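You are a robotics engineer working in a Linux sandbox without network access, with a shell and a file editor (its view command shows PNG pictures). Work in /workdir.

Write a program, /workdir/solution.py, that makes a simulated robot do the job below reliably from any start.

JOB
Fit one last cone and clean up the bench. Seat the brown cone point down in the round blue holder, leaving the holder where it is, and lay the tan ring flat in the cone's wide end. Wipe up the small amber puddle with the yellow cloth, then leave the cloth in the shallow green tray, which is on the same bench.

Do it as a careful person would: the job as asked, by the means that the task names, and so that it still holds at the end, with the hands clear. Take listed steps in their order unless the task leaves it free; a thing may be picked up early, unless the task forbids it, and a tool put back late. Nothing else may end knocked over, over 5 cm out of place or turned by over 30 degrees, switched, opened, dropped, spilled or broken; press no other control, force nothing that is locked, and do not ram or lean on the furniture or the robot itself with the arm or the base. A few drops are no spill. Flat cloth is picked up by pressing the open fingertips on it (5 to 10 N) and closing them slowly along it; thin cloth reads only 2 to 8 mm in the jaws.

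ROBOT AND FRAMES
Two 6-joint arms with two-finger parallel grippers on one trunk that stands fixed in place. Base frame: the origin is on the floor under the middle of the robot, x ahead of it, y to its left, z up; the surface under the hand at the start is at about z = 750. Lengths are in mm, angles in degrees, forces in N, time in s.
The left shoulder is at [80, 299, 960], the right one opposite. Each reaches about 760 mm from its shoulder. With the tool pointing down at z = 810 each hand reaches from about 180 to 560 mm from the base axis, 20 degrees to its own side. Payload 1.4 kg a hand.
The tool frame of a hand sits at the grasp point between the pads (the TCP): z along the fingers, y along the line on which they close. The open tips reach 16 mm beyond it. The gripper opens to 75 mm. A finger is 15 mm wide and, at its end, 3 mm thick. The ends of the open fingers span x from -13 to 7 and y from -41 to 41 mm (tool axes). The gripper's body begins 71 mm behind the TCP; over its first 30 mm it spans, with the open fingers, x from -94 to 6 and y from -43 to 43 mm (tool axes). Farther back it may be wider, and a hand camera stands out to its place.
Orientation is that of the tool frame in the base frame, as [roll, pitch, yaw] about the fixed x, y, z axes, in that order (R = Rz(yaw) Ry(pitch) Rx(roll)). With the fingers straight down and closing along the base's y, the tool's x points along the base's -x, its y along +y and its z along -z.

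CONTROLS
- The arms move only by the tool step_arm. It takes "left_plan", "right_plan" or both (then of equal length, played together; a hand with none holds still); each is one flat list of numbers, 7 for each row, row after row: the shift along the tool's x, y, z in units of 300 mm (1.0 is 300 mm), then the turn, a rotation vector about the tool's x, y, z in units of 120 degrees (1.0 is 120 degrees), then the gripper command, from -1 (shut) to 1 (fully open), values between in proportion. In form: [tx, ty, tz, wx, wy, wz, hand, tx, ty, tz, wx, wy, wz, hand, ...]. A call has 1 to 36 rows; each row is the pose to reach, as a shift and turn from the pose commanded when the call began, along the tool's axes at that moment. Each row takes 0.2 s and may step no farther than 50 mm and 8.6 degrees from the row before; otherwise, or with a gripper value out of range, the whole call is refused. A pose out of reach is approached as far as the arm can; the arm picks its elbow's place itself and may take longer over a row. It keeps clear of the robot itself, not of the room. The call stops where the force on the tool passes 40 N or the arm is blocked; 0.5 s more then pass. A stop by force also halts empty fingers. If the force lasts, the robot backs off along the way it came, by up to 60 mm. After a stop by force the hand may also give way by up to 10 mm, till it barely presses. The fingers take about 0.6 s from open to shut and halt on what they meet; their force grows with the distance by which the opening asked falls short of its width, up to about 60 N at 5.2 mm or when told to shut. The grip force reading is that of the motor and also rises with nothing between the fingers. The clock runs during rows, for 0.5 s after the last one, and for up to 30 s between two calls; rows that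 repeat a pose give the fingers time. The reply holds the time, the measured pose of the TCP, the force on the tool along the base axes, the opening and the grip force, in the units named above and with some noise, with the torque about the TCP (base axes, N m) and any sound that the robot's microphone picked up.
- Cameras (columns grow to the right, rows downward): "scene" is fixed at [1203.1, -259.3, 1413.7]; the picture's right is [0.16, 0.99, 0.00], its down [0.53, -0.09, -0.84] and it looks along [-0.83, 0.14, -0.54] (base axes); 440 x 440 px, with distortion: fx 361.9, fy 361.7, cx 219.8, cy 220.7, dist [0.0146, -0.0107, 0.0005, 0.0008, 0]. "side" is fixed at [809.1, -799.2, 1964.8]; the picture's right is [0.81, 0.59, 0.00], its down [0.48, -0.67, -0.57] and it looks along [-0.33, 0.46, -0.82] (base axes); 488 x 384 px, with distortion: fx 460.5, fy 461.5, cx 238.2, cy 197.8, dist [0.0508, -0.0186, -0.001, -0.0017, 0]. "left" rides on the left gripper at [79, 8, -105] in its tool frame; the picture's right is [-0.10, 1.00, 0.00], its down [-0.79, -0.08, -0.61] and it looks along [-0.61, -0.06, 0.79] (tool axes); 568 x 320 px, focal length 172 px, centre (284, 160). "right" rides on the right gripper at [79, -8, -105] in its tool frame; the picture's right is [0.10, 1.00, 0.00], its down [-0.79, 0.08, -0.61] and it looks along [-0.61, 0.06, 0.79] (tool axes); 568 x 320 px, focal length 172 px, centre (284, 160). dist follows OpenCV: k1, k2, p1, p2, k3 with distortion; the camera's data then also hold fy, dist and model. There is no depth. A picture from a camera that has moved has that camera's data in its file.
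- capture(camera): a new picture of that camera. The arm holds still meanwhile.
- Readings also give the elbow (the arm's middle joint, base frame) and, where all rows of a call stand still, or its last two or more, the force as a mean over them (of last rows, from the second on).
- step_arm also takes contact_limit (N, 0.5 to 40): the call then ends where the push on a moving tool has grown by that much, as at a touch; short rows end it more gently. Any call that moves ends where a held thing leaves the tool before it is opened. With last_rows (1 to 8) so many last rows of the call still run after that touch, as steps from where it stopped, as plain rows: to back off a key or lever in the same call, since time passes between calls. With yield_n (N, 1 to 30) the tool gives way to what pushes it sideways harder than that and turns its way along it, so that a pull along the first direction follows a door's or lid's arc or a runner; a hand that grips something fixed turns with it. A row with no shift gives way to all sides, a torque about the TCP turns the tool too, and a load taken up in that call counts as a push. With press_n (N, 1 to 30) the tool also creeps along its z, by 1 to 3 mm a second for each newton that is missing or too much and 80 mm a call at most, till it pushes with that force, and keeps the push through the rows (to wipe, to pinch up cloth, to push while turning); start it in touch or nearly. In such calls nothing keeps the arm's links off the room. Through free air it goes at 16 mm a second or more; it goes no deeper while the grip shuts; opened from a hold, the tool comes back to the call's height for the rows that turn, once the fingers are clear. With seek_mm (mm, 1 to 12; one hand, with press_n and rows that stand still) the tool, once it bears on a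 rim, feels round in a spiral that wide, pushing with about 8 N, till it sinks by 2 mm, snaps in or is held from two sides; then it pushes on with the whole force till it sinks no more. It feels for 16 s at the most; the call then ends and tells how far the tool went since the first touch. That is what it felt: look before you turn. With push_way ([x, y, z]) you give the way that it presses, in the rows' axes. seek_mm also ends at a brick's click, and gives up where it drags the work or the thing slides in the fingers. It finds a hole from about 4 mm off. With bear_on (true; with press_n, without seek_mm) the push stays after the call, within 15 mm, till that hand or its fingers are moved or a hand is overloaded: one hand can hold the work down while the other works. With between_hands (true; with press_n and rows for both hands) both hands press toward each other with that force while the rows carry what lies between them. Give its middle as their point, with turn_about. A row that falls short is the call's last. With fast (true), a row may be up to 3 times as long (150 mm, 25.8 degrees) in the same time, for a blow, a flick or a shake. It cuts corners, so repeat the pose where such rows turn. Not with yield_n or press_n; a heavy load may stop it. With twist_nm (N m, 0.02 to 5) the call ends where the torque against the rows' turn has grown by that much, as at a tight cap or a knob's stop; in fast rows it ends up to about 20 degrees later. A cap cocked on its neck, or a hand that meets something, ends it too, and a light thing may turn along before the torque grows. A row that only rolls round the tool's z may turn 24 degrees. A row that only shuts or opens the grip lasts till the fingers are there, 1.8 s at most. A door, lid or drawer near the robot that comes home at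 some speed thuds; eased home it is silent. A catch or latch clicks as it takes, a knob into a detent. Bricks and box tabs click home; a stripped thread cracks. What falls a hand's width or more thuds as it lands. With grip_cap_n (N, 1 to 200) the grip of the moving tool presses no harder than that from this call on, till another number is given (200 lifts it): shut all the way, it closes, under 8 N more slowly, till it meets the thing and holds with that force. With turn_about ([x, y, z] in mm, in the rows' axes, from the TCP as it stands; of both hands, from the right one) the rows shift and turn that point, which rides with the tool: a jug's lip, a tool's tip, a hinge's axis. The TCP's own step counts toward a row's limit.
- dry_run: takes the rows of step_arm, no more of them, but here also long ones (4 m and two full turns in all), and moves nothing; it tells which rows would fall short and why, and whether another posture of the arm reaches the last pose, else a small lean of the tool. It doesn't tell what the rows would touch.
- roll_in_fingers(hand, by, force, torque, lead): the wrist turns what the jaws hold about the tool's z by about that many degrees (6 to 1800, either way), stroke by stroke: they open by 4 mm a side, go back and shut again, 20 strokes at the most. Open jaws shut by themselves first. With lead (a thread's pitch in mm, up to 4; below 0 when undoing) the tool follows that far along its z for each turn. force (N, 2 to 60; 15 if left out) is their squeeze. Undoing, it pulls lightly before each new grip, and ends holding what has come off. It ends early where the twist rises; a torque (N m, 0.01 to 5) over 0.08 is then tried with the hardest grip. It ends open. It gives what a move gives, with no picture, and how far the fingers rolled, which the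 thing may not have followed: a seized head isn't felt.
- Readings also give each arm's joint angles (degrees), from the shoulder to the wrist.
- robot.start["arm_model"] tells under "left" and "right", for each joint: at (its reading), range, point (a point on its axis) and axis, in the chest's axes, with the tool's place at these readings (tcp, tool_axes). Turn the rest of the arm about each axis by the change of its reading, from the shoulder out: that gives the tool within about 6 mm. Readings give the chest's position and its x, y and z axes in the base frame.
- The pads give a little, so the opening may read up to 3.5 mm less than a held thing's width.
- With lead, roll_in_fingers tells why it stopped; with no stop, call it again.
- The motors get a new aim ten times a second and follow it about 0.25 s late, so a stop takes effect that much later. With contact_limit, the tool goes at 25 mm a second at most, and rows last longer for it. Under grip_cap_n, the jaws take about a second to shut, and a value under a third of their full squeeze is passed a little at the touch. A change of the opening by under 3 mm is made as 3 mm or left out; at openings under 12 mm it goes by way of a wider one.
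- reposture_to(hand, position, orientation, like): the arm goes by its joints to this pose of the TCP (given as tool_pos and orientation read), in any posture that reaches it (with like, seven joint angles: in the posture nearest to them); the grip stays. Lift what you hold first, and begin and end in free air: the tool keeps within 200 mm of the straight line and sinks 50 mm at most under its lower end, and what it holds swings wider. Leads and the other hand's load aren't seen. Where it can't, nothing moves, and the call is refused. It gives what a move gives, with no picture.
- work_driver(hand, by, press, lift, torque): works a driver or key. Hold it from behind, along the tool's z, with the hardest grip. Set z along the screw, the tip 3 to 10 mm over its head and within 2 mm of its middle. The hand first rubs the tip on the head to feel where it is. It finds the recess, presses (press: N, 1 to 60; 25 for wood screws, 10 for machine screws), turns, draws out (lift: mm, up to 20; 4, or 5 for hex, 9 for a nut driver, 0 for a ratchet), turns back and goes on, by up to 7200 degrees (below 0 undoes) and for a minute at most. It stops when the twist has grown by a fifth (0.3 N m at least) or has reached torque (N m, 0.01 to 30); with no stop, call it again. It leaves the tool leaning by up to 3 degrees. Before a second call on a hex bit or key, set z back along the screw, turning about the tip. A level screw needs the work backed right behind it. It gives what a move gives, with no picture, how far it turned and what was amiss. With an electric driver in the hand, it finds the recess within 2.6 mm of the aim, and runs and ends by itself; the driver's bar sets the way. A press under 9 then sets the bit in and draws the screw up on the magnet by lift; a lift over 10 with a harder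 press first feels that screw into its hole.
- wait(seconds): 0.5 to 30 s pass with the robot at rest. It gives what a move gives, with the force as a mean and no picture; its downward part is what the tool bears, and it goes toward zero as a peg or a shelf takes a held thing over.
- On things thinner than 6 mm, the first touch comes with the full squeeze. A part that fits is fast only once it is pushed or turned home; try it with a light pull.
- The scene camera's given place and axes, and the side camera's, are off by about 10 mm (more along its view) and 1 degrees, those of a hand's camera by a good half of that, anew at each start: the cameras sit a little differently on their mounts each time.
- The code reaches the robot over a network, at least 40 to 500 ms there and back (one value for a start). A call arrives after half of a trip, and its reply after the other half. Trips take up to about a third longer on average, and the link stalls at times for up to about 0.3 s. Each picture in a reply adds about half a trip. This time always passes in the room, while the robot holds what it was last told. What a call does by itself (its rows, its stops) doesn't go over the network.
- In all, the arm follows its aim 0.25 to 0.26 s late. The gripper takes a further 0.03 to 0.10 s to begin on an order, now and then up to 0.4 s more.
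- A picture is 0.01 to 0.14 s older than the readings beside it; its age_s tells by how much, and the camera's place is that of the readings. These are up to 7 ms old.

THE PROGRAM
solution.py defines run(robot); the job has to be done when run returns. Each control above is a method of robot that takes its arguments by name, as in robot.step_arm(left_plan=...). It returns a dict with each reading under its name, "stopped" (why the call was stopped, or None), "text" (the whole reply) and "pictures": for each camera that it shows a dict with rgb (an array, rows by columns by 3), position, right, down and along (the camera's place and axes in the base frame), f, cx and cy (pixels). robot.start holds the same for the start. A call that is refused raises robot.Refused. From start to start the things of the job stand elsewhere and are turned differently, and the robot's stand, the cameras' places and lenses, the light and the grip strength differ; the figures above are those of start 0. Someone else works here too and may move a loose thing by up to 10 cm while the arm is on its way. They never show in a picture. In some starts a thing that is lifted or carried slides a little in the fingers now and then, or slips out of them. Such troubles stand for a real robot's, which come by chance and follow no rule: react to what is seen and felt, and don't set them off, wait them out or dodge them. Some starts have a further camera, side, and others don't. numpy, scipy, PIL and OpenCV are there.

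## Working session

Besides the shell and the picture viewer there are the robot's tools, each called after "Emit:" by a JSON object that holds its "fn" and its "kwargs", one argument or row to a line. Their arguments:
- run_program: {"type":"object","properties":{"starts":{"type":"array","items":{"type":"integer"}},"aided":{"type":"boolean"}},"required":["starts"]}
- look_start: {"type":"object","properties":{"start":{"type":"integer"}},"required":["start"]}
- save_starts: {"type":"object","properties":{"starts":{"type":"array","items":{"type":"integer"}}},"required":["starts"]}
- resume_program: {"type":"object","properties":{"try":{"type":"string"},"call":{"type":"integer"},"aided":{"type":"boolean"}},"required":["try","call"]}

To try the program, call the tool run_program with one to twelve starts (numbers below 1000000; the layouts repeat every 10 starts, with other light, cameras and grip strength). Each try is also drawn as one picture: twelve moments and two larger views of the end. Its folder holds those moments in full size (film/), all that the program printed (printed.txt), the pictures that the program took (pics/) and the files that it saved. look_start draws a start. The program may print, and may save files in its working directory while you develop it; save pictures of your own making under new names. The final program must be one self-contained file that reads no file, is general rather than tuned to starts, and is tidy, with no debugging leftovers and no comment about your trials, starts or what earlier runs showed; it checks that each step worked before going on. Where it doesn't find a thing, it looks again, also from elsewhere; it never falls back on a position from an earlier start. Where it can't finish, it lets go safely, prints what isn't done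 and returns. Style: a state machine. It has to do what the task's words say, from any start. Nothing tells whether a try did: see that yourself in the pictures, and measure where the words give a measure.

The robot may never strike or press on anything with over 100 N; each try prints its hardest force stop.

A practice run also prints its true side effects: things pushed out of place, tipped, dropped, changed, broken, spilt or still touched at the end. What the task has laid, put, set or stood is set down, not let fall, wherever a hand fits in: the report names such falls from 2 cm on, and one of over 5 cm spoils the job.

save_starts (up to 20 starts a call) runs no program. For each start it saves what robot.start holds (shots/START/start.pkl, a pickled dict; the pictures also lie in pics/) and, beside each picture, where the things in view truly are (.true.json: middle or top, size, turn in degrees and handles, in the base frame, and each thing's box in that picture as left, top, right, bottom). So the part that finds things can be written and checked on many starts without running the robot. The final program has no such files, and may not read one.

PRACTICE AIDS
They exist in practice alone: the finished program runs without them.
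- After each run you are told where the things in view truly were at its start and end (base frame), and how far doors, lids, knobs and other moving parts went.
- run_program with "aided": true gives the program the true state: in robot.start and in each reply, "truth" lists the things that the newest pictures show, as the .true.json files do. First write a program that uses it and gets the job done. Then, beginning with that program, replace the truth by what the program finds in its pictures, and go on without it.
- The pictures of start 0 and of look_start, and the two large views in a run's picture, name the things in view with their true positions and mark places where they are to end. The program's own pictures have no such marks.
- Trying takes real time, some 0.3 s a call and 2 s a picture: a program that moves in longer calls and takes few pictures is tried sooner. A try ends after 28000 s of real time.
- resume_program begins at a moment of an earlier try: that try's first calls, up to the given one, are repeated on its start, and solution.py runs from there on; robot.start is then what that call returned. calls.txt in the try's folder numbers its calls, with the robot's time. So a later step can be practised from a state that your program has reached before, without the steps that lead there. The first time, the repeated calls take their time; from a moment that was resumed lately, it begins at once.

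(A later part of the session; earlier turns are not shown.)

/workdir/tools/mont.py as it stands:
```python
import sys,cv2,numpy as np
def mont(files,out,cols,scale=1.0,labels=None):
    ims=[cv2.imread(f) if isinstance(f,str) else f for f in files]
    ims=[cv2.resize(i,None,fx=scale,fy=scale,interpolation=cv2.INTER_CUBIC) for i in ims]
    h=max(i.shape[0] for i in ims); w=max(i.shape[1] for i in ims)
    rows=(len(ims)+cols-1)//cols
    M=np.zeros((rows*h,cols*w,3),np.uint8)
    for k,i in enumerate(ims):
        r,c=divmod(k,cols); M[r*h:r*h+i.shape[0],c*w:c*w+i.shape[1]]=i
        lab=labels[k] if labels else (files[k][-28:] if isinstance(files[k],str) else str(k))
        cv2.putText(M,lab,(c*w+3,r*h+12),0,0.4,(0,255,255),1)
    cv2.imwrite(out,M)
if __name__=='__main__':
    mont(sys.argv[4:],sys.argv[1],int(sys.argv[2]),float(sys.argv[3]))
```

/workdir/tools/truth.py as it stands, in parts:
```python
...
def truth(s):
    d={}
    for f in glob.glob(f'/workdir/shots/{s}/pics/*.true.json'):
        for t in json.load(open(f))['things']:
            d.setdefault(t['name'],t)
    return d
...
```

View /workdir/view/a.png

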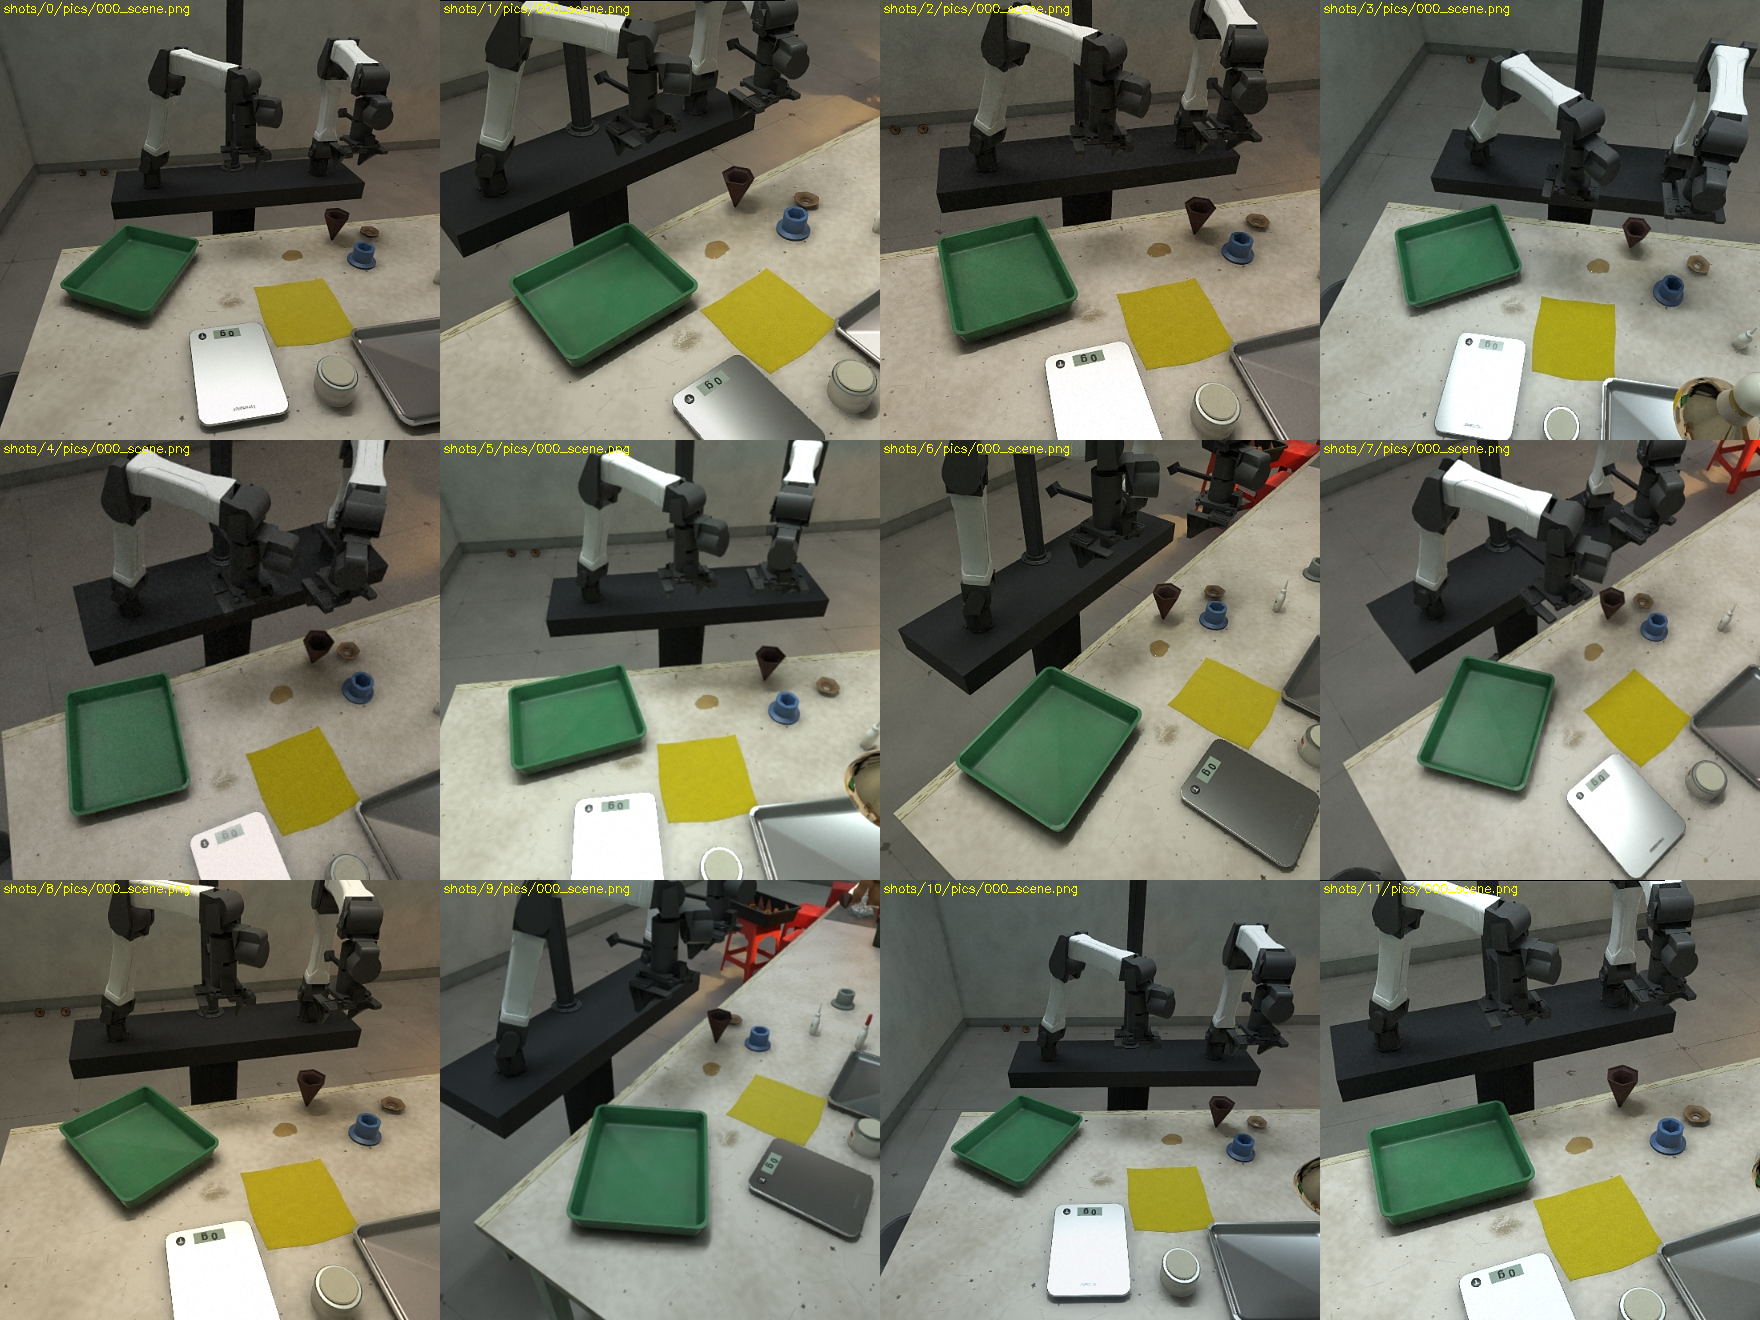

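View /workdir/view/b.png

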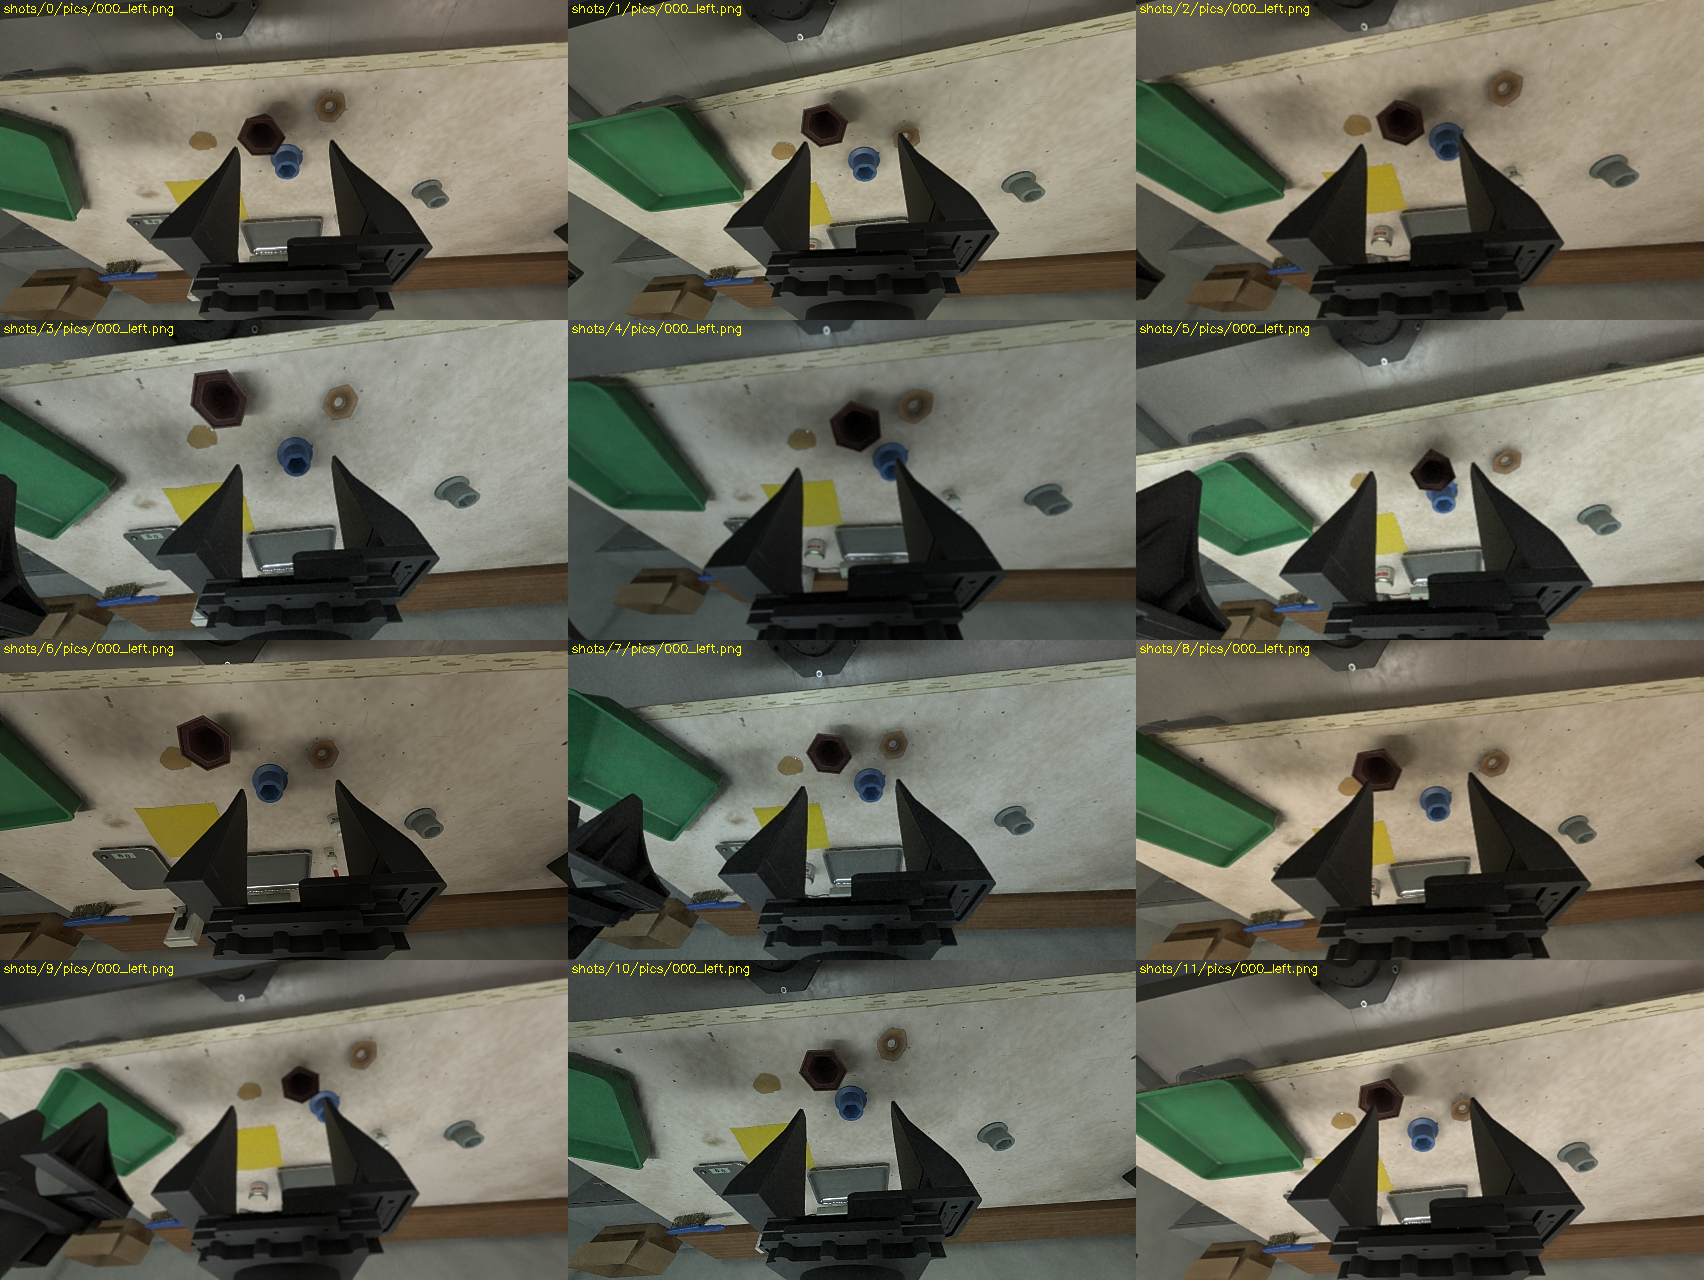

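```bash
cd /workdir; cat > tools/zoom.py <<'E'
import sys,cv2,json,numpy as np
sys.path.insert(0,'tools')
from mont import mont
ims=[];labs=[]
for s in [0,1,3,5,6,8]:
  for cam in ['scene','left','right']:
    im=cv2.imread(f'shots/{s}/pics/000_{cam}.png')
    th=json.load(open(f'shots/{s}/pics/000_{cam}.true.json'))['things']
    b=np.array([t['box'] for t in th if t['name'] in('brown cone','tan ring','cone holder') and 'box' in t])
    cx=(b[:,0].min()+b[:,2].max())//2; cy=(b[:,1].min()+b[:,3].max())//2
    c=cv2.getRectSubPix(im,(150,110),(float(cx),float(cy)))
    c=(255*(c/255.)**0.7).astype(np.uint8)
    ims.append(c);labs.append(f'{s} {cam}')
mont(ims[:9],'view/a.png',3,4,labs[:9]);mont(ims[9:],'view/b.png',3,4,labs[9:])
E
python3 tools/zoom.py
```

```text
(no output)
```

View /workdir/view/a.png

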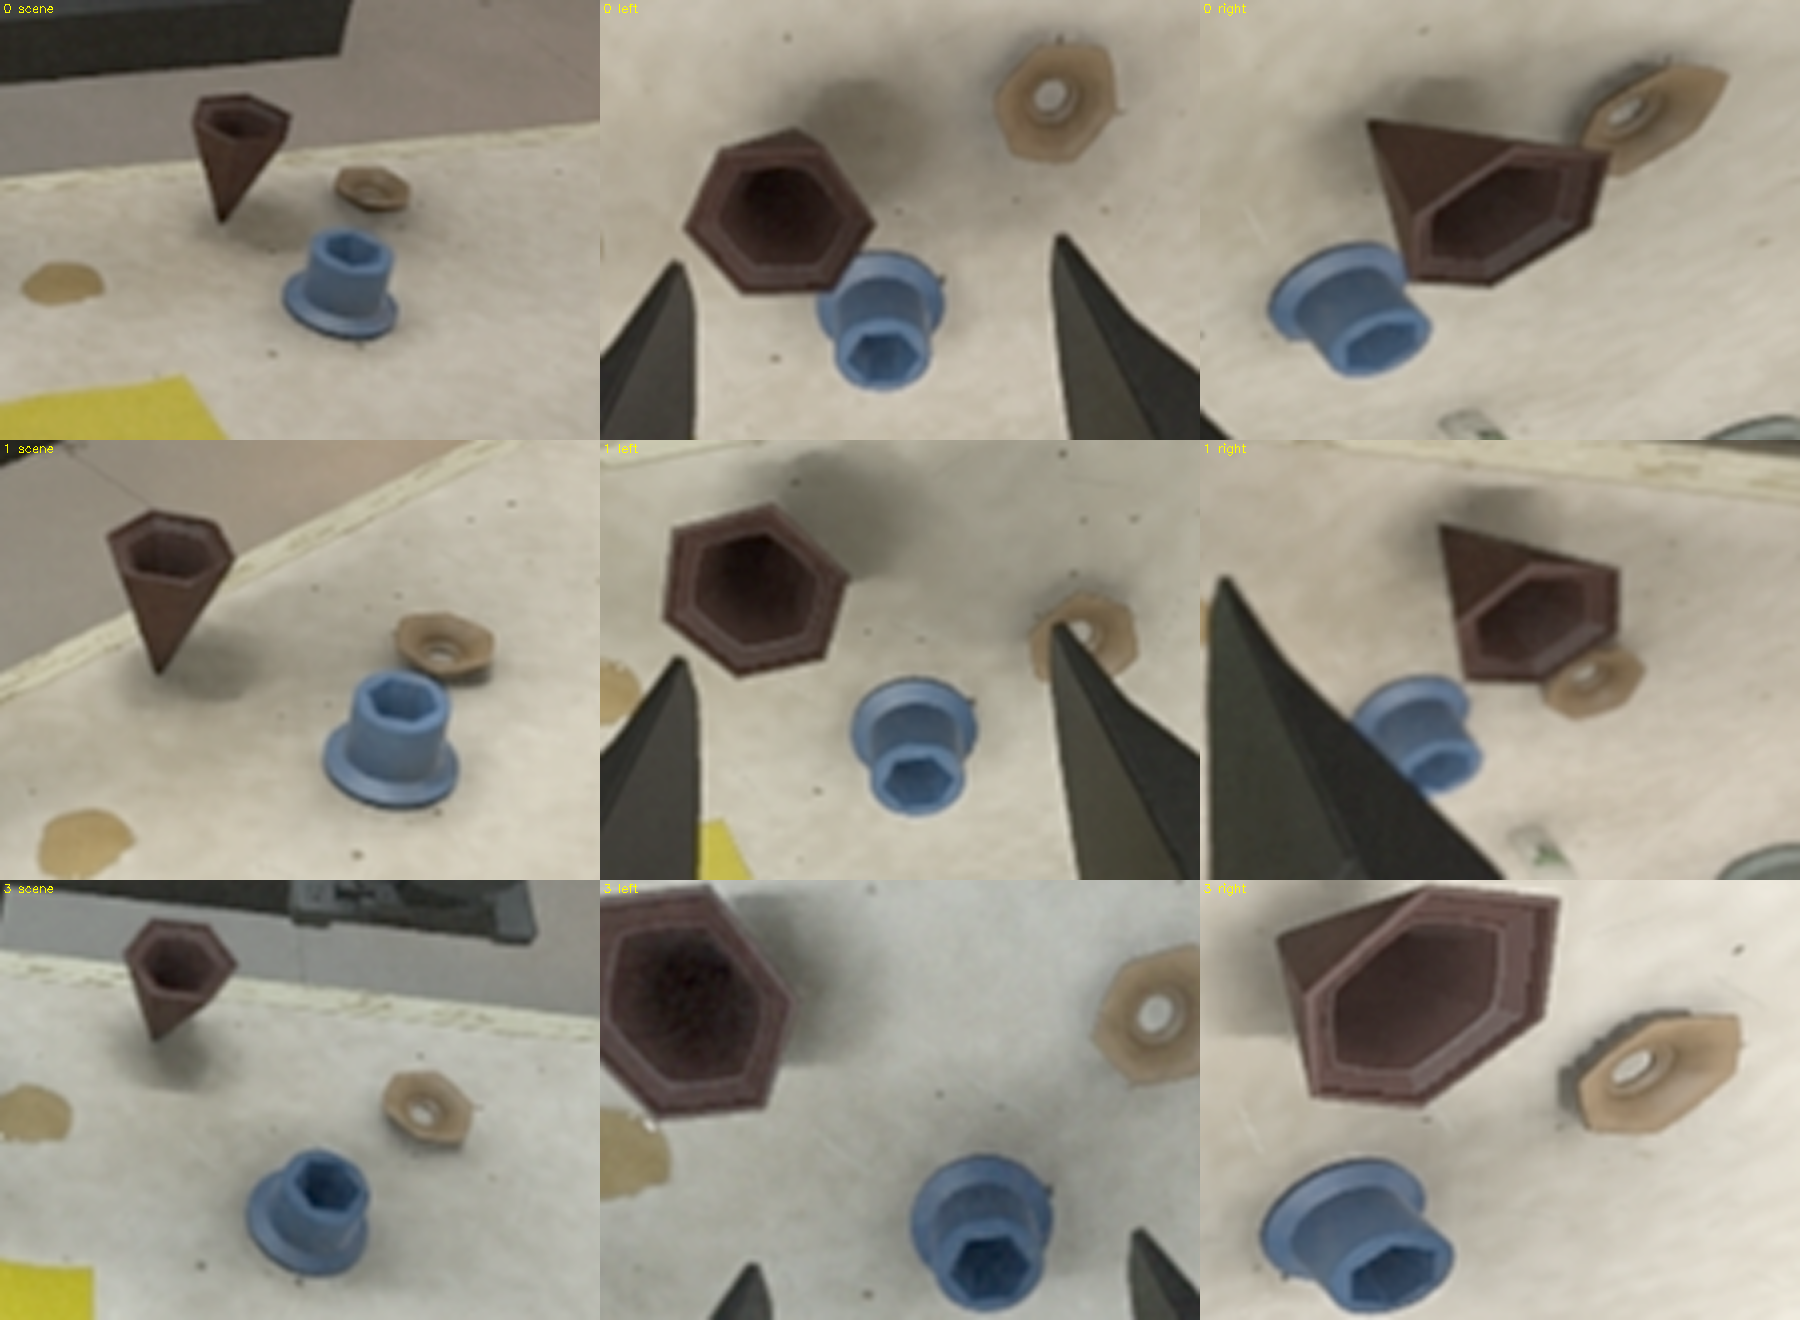

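```bash
cd /workdir; mkdir -p src; cat > src/base0.py <<'E'
import numpy as np, pickle, time, os
from scipy.spatial.transform import Rotation as Rot
np.set_printoptions(precision=2, suppress=True, linewidth=200)
def rpy(o): return Rot.from_euler('xyz', o, degrees=True).as_matrix()
def down(yaw=0., pitch=0., roll=0.):
    R = Rot.from_euler('z', yaw, degrees=True).as_matrix() @ np.diag([-1., 1., -1.])
    return R @ Rot.from_euler('y', pitch, degrees=True).as_matrix() @ Rot.from_euler('x', roll, degrees=True).as_matrix()
class Dev:
    def __init__(s, robot):
        s.robot = robot; s.last = robot.start; s.grip = {'left': 1., 'right': 1.}; s.log = []
        s.truth = {}
        s.note(robot.start, 'start')
    def note(s, r, tag):
        s.last = {**s.last, **r}
        for t in r.get('truth', []) or []: s.truth[t['name']] = t
        s.log.append((tag, r))
        return r
    def pose(s, h): return np.array(s.last[h + '_tool_pos']), rpy(s.last[h + '_orientation'])
    def move(s, h, p=None, R=None, grip=None, step=30., astep=7., hold=0, **kw):
        p0, R0 = s.pose(h)
        p = p0 if p is None else np.array(p, float); R = R0 if R is None else R
        d = R0.T @ (p - p0); w = Rot.from_matrix(R0.T @ R).as_rotvec(degrees=True)
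        return s.rel(h, d, w, grip, step, astep, hold, **kw)
    def rel(s, h, d, w=(0,0,0), grip=None, step=30., astep=7., hold=0, **kw):
        d = np.array(d, float); w = np.array(w, float)
        if grip is not None: s.grip[h] = grip
        n = int(max(1, np.ceil(np.linalg.norm(d) / step), np.ceil(np.linalg.norm(w) / astep)))
        n = min(n, 36 - hold)
        rows = []
        for k in list(range(1, n + 1)) + [n] * hold:
            rows += list(d * k / n / 300) + list(w * k / n / 120) + [s.grip[h]]
        t0 = time.time()
        r = s.robot.step_arm(**{h + '_plan': [float(x) for x in rows]}, **kw)
        s.note(r, 'move')
        print(f"t={r['t']:.1f} {h} pos", np.array(r[h + '_tool_pos']), 'ori', np.array(r[h + '_orientation']), 'F', np.array(r[h + '_ft_force']), 'w', r[h + '_gripper_width'], r[h + '_gripper_force'], 'stop', r['stopped'], list(r.get('pictures', {})), f'{time.time()-t0:.1f}s')
        return r
    def cap(s, c):
        t0 = time.time()
        r = s.robot.capture(camera=c); s.note(r, 'cap'); print('cap', c, list(r['pictures']), f'{time.time()-t0:.1f}s'); return r
    def save(s, name='log.pkl'):
        pickle.dump(s.log, open(name, 'wb'))
E
cat > src/exp1.py <<'E'
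def run(robot):
    D = Dev(robot)
    print(os.getcwd(), [a for a in dir(robot) if not a.startswith('__')])
    print(robot.start.get('truth'))
    c = np.array(D.truth['brown cone']['centre']); h = np.array(D.truth['cone holder']['centre']); g = np.array(D.truth['tan ring']['centre'])
    r = D.move('left', [c[0], c[1], 940], down()); print(r['text']); print(r.keys())
    r = D.cap('left'); print(r['text']); print(r.keys())
    r = D.move('left', [c[0], c[1], 940], down())
    D.move('left', [c[0], c[1], 890], down()); D.cap('left')
    D.move('left', [c[0]+60, c[1], 890], down()); D.cap('left')
    D.move('left', [h[0]+60, h[1], 890], down()); D.cap('left')
    D.move('left', [h[0], h[1], 890], down()); D.cap('left')
    D.move('left', [g[0], g[1]+20, 890], down()); D.cap('left')
    D.move('left', [g[0]+20, g[1]+20, 800], down()); D.cap('left'); D.cap('right'); D.cap('scene')
    D.move('left', [g[0]+20, g[1]+20, 800], down(), grip=-1, hold=4); D.cap('left'); D.cap('right')
    D.move('left', [g[0]+20, g[1]+20, 950], down(), grip=1)
    D.save()
E
cat src/base0.py src/exp1.py > solution.py
```

```text
(no output)
```

Emit:
{"fn": "run_program", "kwargs": {
  "starts": [0],
  "aided": true
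}}

```text
start 0: the program ran to its end; ended at 14 s after 21 calls; force stops 0; side effects: none; picture: runs/002_start0/film.png
truly, at the start (base frame, mm): brown cone middle [334.0, 251.0, 799.0], turned -32.0 degrees; blue cone holder top [450.0, 290.0, 755.0], turned -90.0 degrees; tan ring middle [324.0, 383.0, 758.0], turned 141.0 degrees; yellow wiping cloth middle [608.0, 50.0, 751.0], its own corners [[503.0, 148.0, 751.0], [507.0, -49.0, 751.0], [706.0, -45.0, 751.0], [701.0, 152.0, 752.0]], 100% lying open; green packing tray middle [404.0, -357.0, 775.0], turned 60.0 degrees; cone holder middle [450.0, 290.0, 776.0], turned -90.0 degrees; glue bottle middle [570.0, 450.0, 804.0], turned -80.0 degrees
truly, at the end (base frame, mm): brown cone middle [334.0, 251.0, 799.0], turned -32.0 degrees; blue cone holder top [450.0, 290.0, 755.0], turned -90.0 degrees; tan ring middle [324.0, 383.0, 758.0], turned 141.0 degrees; yellow wiping cloth middle [608.0, 50.0, 751.0], its own corners [[503.0, 148.0, 751.0], [507.0, -49.0, 751.0], [706.0, -45.0, 751.0], [701.0, 152.0, 752.0]], 100% lying open; green packing tray middle [404.0, -357.0, 775.0], turned 60.0 degrees; cone holder middle [450.0, 290.0, 776.0], turned -90.0 degrees; glue bottle middle [570.0, 450.0, 804.0], turned -80.0 degrees; glue bottle cap middle [710.0, 455.0, 845.0], turned -100.0 degrees; glue bottle middle [710.0, 455.0, 804.0], turned -100.0 degrees; cone holder middle [600.0, 700.0, 776.0], turned -90.0 degrees
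 [330.9, 252.5, 940.5]
left_orientation: [180.0, -0.1, 179.9]
left_ft_force: [-6.2, 2.3, -2.7]
left_ft_torque: [-0.01, 0.04, -0.05]
left_gripper_width: 75.0
left_gripper_force: 0.0
left_joint angles: [8.6, 10.9, 0.0, 101.7, 67.5, 90.0, 8.5]
left_elbow: [128.9, 290.1, 1219.0]
right_tool_pos: [267.4, -43.7, 991.8]
right_orientation: [-179.9, -0.5, -179.8]
right_ft_force: [0.6, 0.6, 0.8]
right_ft_torque: [-0.01, 0.02, 0.01]
right_gripper_width: 75.0
right_gripper_force: 0.1
right_joint angles: [45.5, 19.9, 0.0, 78.5, 82.1, 89.7, 45.2]
right_elbow: [137.0, -221.9, 1207.9]
left joints allow a turn about the tool's z of: [130.0, -110.0]
chest position: [0.0, -0.0, 959.9]
chest axes: [[1.0, 0.0, 0.0], [0.0, 1.0, 0.0], [0.0, 0.0, 1.0]]
dict_keys(['stopped', 'text', 't', 'left_tool_pos', 'left_orientation', 'left_ft_force', 'left_ft_torque', 'left_gripper_width', 'left_gripper_force', 'left_joint angles', 'left_elbow', 'right_tool_pos', 'right_orientation', 'right_ft_force', 'right_ft_torque', 'right_gripper_width', 'right_gripper_force', 'right_joint angles', 'right_elbow', "left joints allow a turn about the tool's z of", 'chest position', 'chest axes', 'truth', 'pictures'])
cap left ['left'] 0.7s
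taken
dict_keys(['stopped', 'text', 'taken', 'truth', 'pictures'])
t=2.0 left pos [334.  251.  939.4] ori [180.   -0.2 179.9] F [-3.6 -0.3 -1.9] w 75.0 0.0 stop None [] 1.3s
t=3.1 left pos [340.  250.1 892.5] ori [-179.8    0.8 -179.9] F [ 2.9 -0.8  1.3] w 75.0 0.0 stop None [] 1.2s
cap left ['left'] 0.6s
t=4.2 left pos [390.7 250.5 887.2] ori [ 180.    -0.2 -179.7] F [-6.9  0.3 -1.6] w 75.0 0.1 stop None [] 1.8s
cap left ['left'] 0.6s
t=5.9 left pos [512.6 287.9 895.4] ori [179.9   0.4 179.9] F [-13.7  -0.5  -2.1] w 75.0 0.1 stop None [] 2.3s
cap left ['left'] 0.8s
t=7.1 left pos [449.2 291.6 882.2] ori [ 179.9   -1.  -180. ] F [ 8.2 -1.1  0.9] w 75.0 0.0 stop None [] 1.5s
cap left ['left'] 0.5s
t=9.0 left pos [322.9 403.  890.8] ori [179.9  -0.4 179.9] F [ 5.3  0.4 -1.3] w 75.0 0.0 stop None [] 1.9s
cap left ['left'] 0.5s
t=10.5 left pos [349.2 406.6 806.5] ori [ 179.4    1.3 -179.9] F [-1.3  0.5  1.9] w 75.0 0.1 stop None [] 1.9s
cap left ['left'] 0.6s
cap right ['right'] 0.5s
cap scene ['scene'] 0.7s
t=12.3 left pos [342.7 402.3 798.3] ori [-179.6    0.1  180. ] F [ 0.1 -0.4  1.4] w 0.0 45.9 stop None [] 2.4s
cap left ['left'] 0.6s
cap right ['right'] 0.5s
t=14.3 left pos [343.5 401.3 940.6] ori [-179.1   -1.5 -179.9] F [ 2.4  1.1 -2.4] w 75.0 0.0 stop None [] 2.8s
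```

```bash
cd /workdir; ls -R runs/002_start0 | head -70; head -c 2500 runs/002_start0/printed.txt; cat runs/002_start0/calls.txt | cut -c1-200; python3 tools/mont.py view/a.png 3 1.1 runs/002_start0/pics/*left.png runs/002_start0/pics/*right.png
```

```text
runs/002_start0:
calls.txt
film
film.png
log.pkl
pics
printed.txt
solution.py

runs/002_start0/film:
00_0s.png
01_0s.png
02_6s.png
03_6s.png
04_6s.png
05_6s.png
06_11s.png
07_11s.png
08_11s.png
09_11s.png
10_14s.png
11_14s.png

runs/002_start0/pics:
000_left.json
000_left.png
000_right.json
000_right.png
000_scene.json
000_scene.png
000_side.json
000_side.png
002_left.json
002_left.png
005_left.json
005_left.png
007_left.json
007_left.png
010_left.json
010_left.png
012_left.json
012_left.png
014_left.json
014_left.png
016_left.json
016_left.png
017_right.json
017_right.png
018_scene.json
018_scene.png
020_left.json
020_left.png
021_right.json
021_right.png
/workdir/runs/002_start0 ['Refused', '_answer', '_n', 'start']
[{'name': 'brown cone', 'centre': [334.0, 251.0, 799.0], 'size': [82.0, 71.0, 99.0], 'yaw': -32.0, 'tilt': 0, 'foot_top_z': [750.0, 849.0]}, {'name': 'blue cone holder', 'top': [450.0, 290.0, 755.0], 'size': [36.0, 36.0], 'yaw': -90.0}, {'name': 'tan ring', 'centre': [324.0, 383.0, 758.0], 'size': [67.0, 58.0, 16.0], 'yaw': 141.0, 'tilt': 0, 'foot_top_z': [750.0, 766.0]}, {'name': 'yellow wiping cloth', 'centre': [608.0, 50.0, 751.0], 'corners': [[706.0, -45.0, 751.0], [701.0, 152.0, 752.0], [503.0, 148.0, 751.0], [507.0, -49.0, 751.0]], 'top_z': 752.0, 'own_corners': [[503.0, 148.0, 751.0], [507.0, -49.0, 751.0], [706.0, -45.0, 751.0], [701.0, 152.0, 752.0]], 'lies_open': 1.0}, {'name': 'green packing tray', 'centre': [404.0, -357.0, 775.0], 'size': [250.0, 300.0, 50.0], 'yaw': 60.0, 'tilt': 0, 'foot_top_z':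 [750.0, 800.0]}, {'name': 'cone holder', 'centre': [450.0, 290.0, 776.0], 'size': [84.0, 80.0, 52.0], 'yaw': -90.0, 'tilt': 0, 'foot_top_z': [750.0, 802.0]}, {'name': 'glue bottle', 'centre': [570.0, 450.0, 804.0], 'size': [34.0, 23.0, 108.0], 'yaw': -80.0, 'tilt': 0, 'foot_top_z': [750.0, 858.0]}]
t=1.2 left pos [330.9 252.5 940.5] ori [180.   -0.1 179.9] F [-6.2  2.3 -2.7] w 75.0 0.0 stop None [] 1.3s
t: 1.2
left_tool_pos: [330.9, 252.5, 940.5]
left_orientation: [180.0, -0.1, 179.9]
left_ft_force: [-6.2, 2.3, -2.7]
left_ft_torque: [-0.01, 0.04, -0.05]
left_gripper_width: 75.0
left_gripper_force: 0.0
left_joint angles: [8.6, 10.9, 0.0, 101.7, 67.5, 90.0, 8.5]
left_elbow: [128.9, 290.1, 1219.0]
right_tool_pos: [267.4, -43.7, 991.8]
right_orientation: [-179.9, -0.5, -179.8]
right_ft_force: [0.6, 0.6, 0.8]
right_ft_torque: [-0.01, 0.02, 0.01]
right_gripper_width: 75.0
right_gripper_force: 0.1
right_joint angles: [45.5, 19.9, 0.0, 78.5, 82.1, 89.7, 45.2]
right_elbow: [137.0, -221.9, 1207.9]
left joints allow a turn about the tool's z of: [130.0, -110.0]
chest position: [0.0, -0.0, 959.9]
chest axes: [[1.0, 0.0, 0.0], [0.0, 1.0, 0.0], [0.0, 0.0, 1.0]]
dict_keys(['stopped', 'text', 't', 'left_tool_pos', 'left_orientation', 'left_ft_force', 'left_ft_torque', 'left_gripper_width', 'left_gripper_force', 'left_joint angles', 'left_elbow', 'right_tool_pos', 'right_orientation', 'right_ft_force', 'right_ft_torque', 'right_gripper_width', 'right_gripper_force', 'right_joint angles', 'right_elbow', "left joints allow a turn about the tool's z of", 'chest position', 'chest axes', 'truth', 'pictures'])
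c1 1.2 s step_arm
2 1.2 s capture
3 2.0 s step_arm
4 3.1 s step_arm
5 3.2 s capture
6 4.2 s step_arm
7 4.2 s capture
8 5.9 s step_arm
9 5.9 s capture
10 7.1 s step_arm
11 7.2 s capture
12 9.0 s step_arm
13 9.1 s capture
14 10.5 s step_arm
15 10.5 s capture
16 10.6 s capture
17 10.7 s capture
18 12.3 s step_arm
19 12.4 s capture
20 12.5 s capture
21 14.3 s step_arm
```

View /workdir/view/a.png

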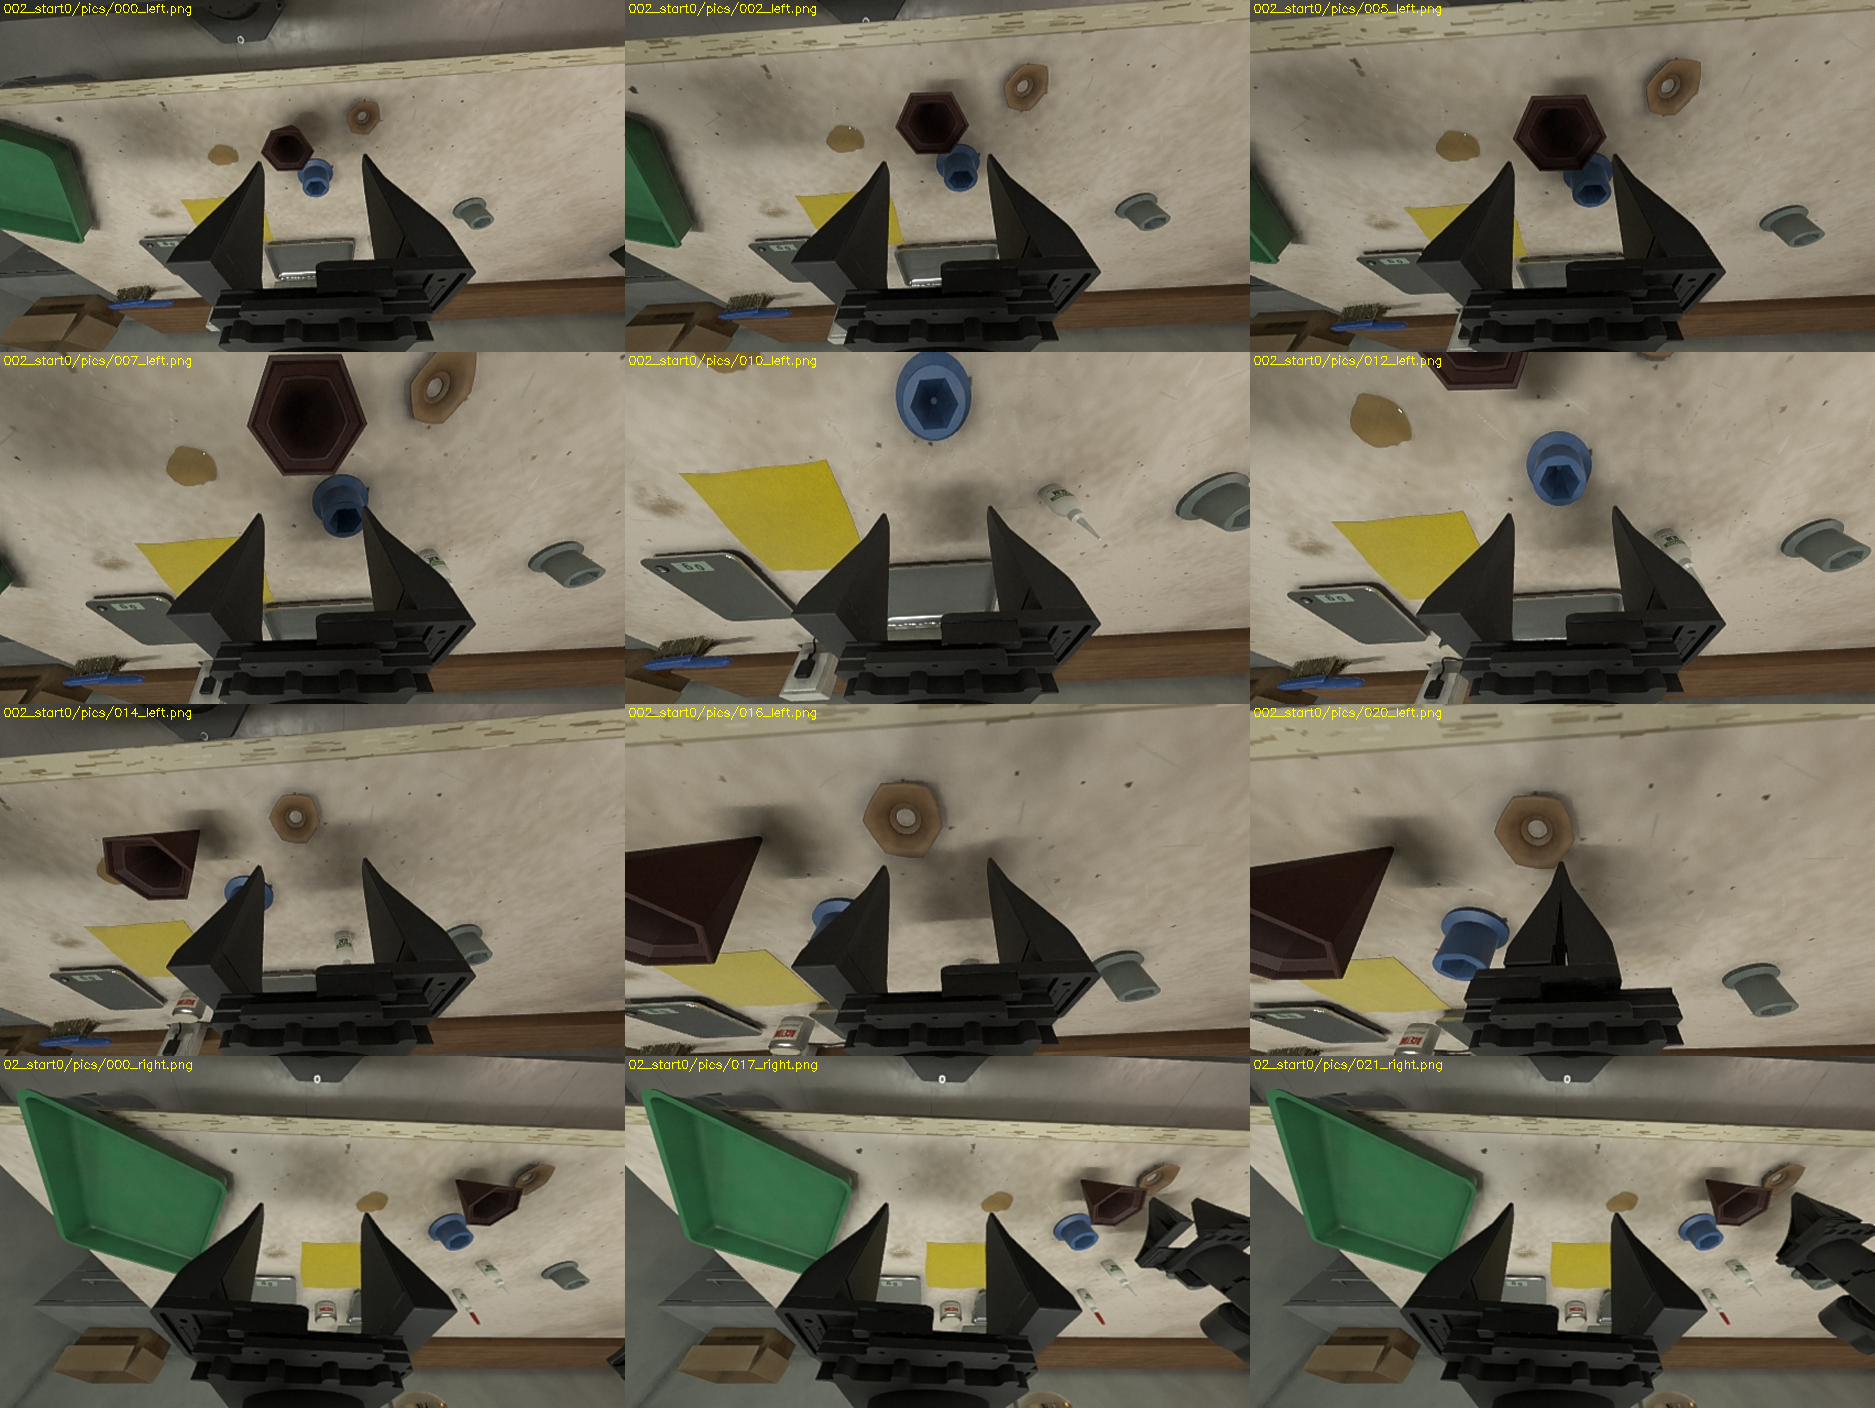

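View /workdir/runs/002_start0/film.png

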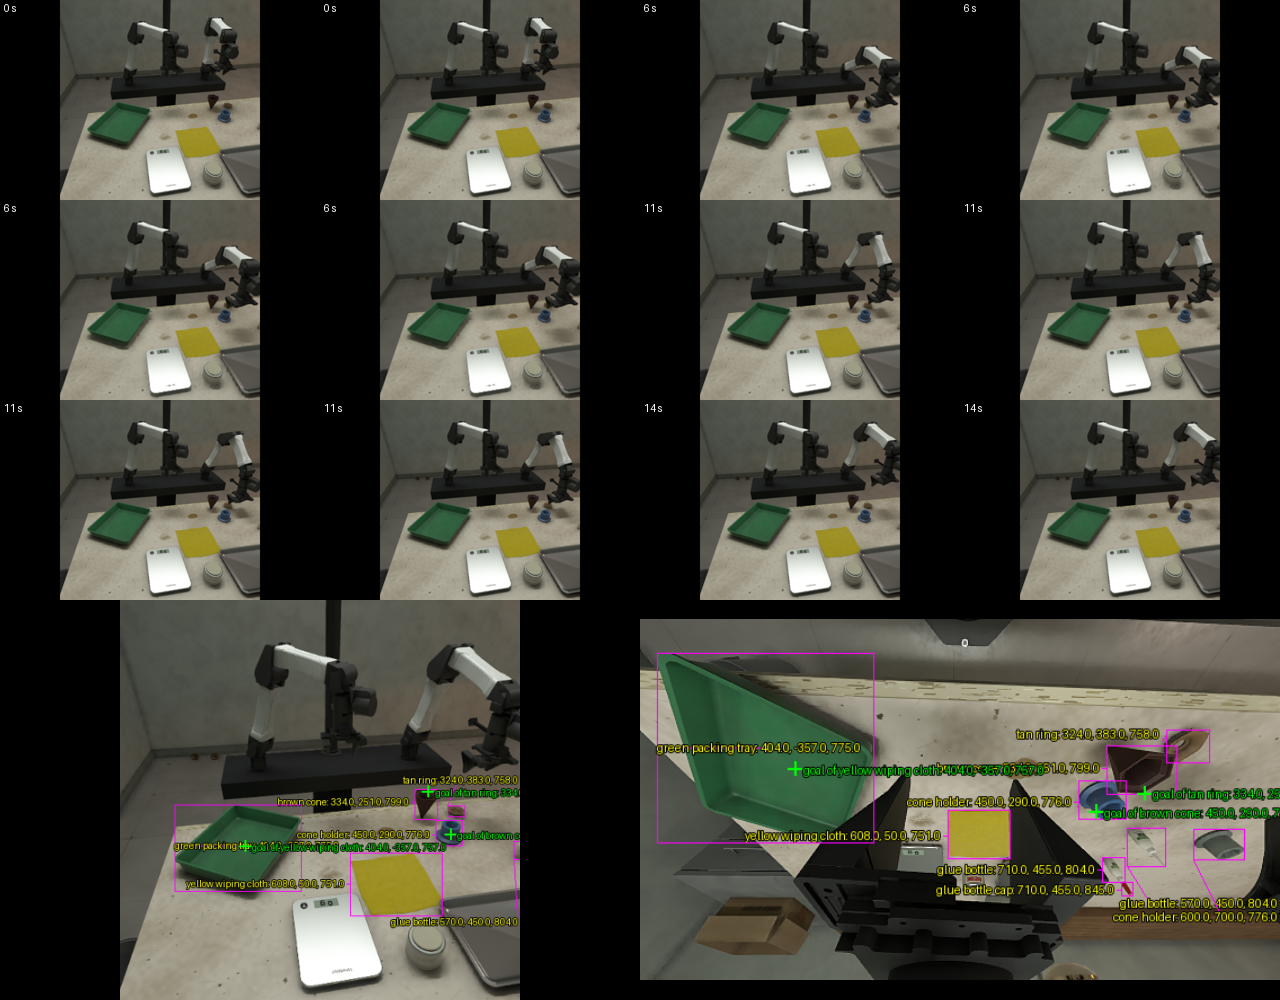

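```bash
cd /workdir; cat > tools/crop.py <<'E'
import sys,cv2,numpy as np
sys.path.insert(0,'/workdir/tools')
from mont import mont
def crop(f,cx,cy,w,h,g=0.6):
    im=cv2.imread(f) if isinstance(f,str) else f
    c=cv2.getRectSubPix(im,(w,h),(float(cx),float(cy)))
    return (255*(c/255.)**g).astype(np.uint8)
E
python3 - <<'E'
import sys; sys.path.insert(0,'tools')
from crop import *
p='runs/002_start0/pics/'
ims=[crop(p+'007_left.png',279,60,130,120,.5),crop(p+'010_left.png',281,59,130,120),crop(p+'016_left.png',254,105,130,120),crop(p+'020_left.png',60,165,130,120,.5),crop(p+'020_left.png',200,215,130,120),crop(p+'021_right.png',500,160,130,120,.5)]
mont(ims,'view/a.png',3,5)
ims=[crop(p+'016_left.png',290,220,340,200,.5),crop(p+'020_left.png',290,220,340,200,.5),crop(p+'017_right.png',400,190,340,200,.5),crop(p+'000_scene.png',280,120,340,200,.5)]
mont(ims,'view/b.png',2,2.8)
E
```

```text
(no output)
```

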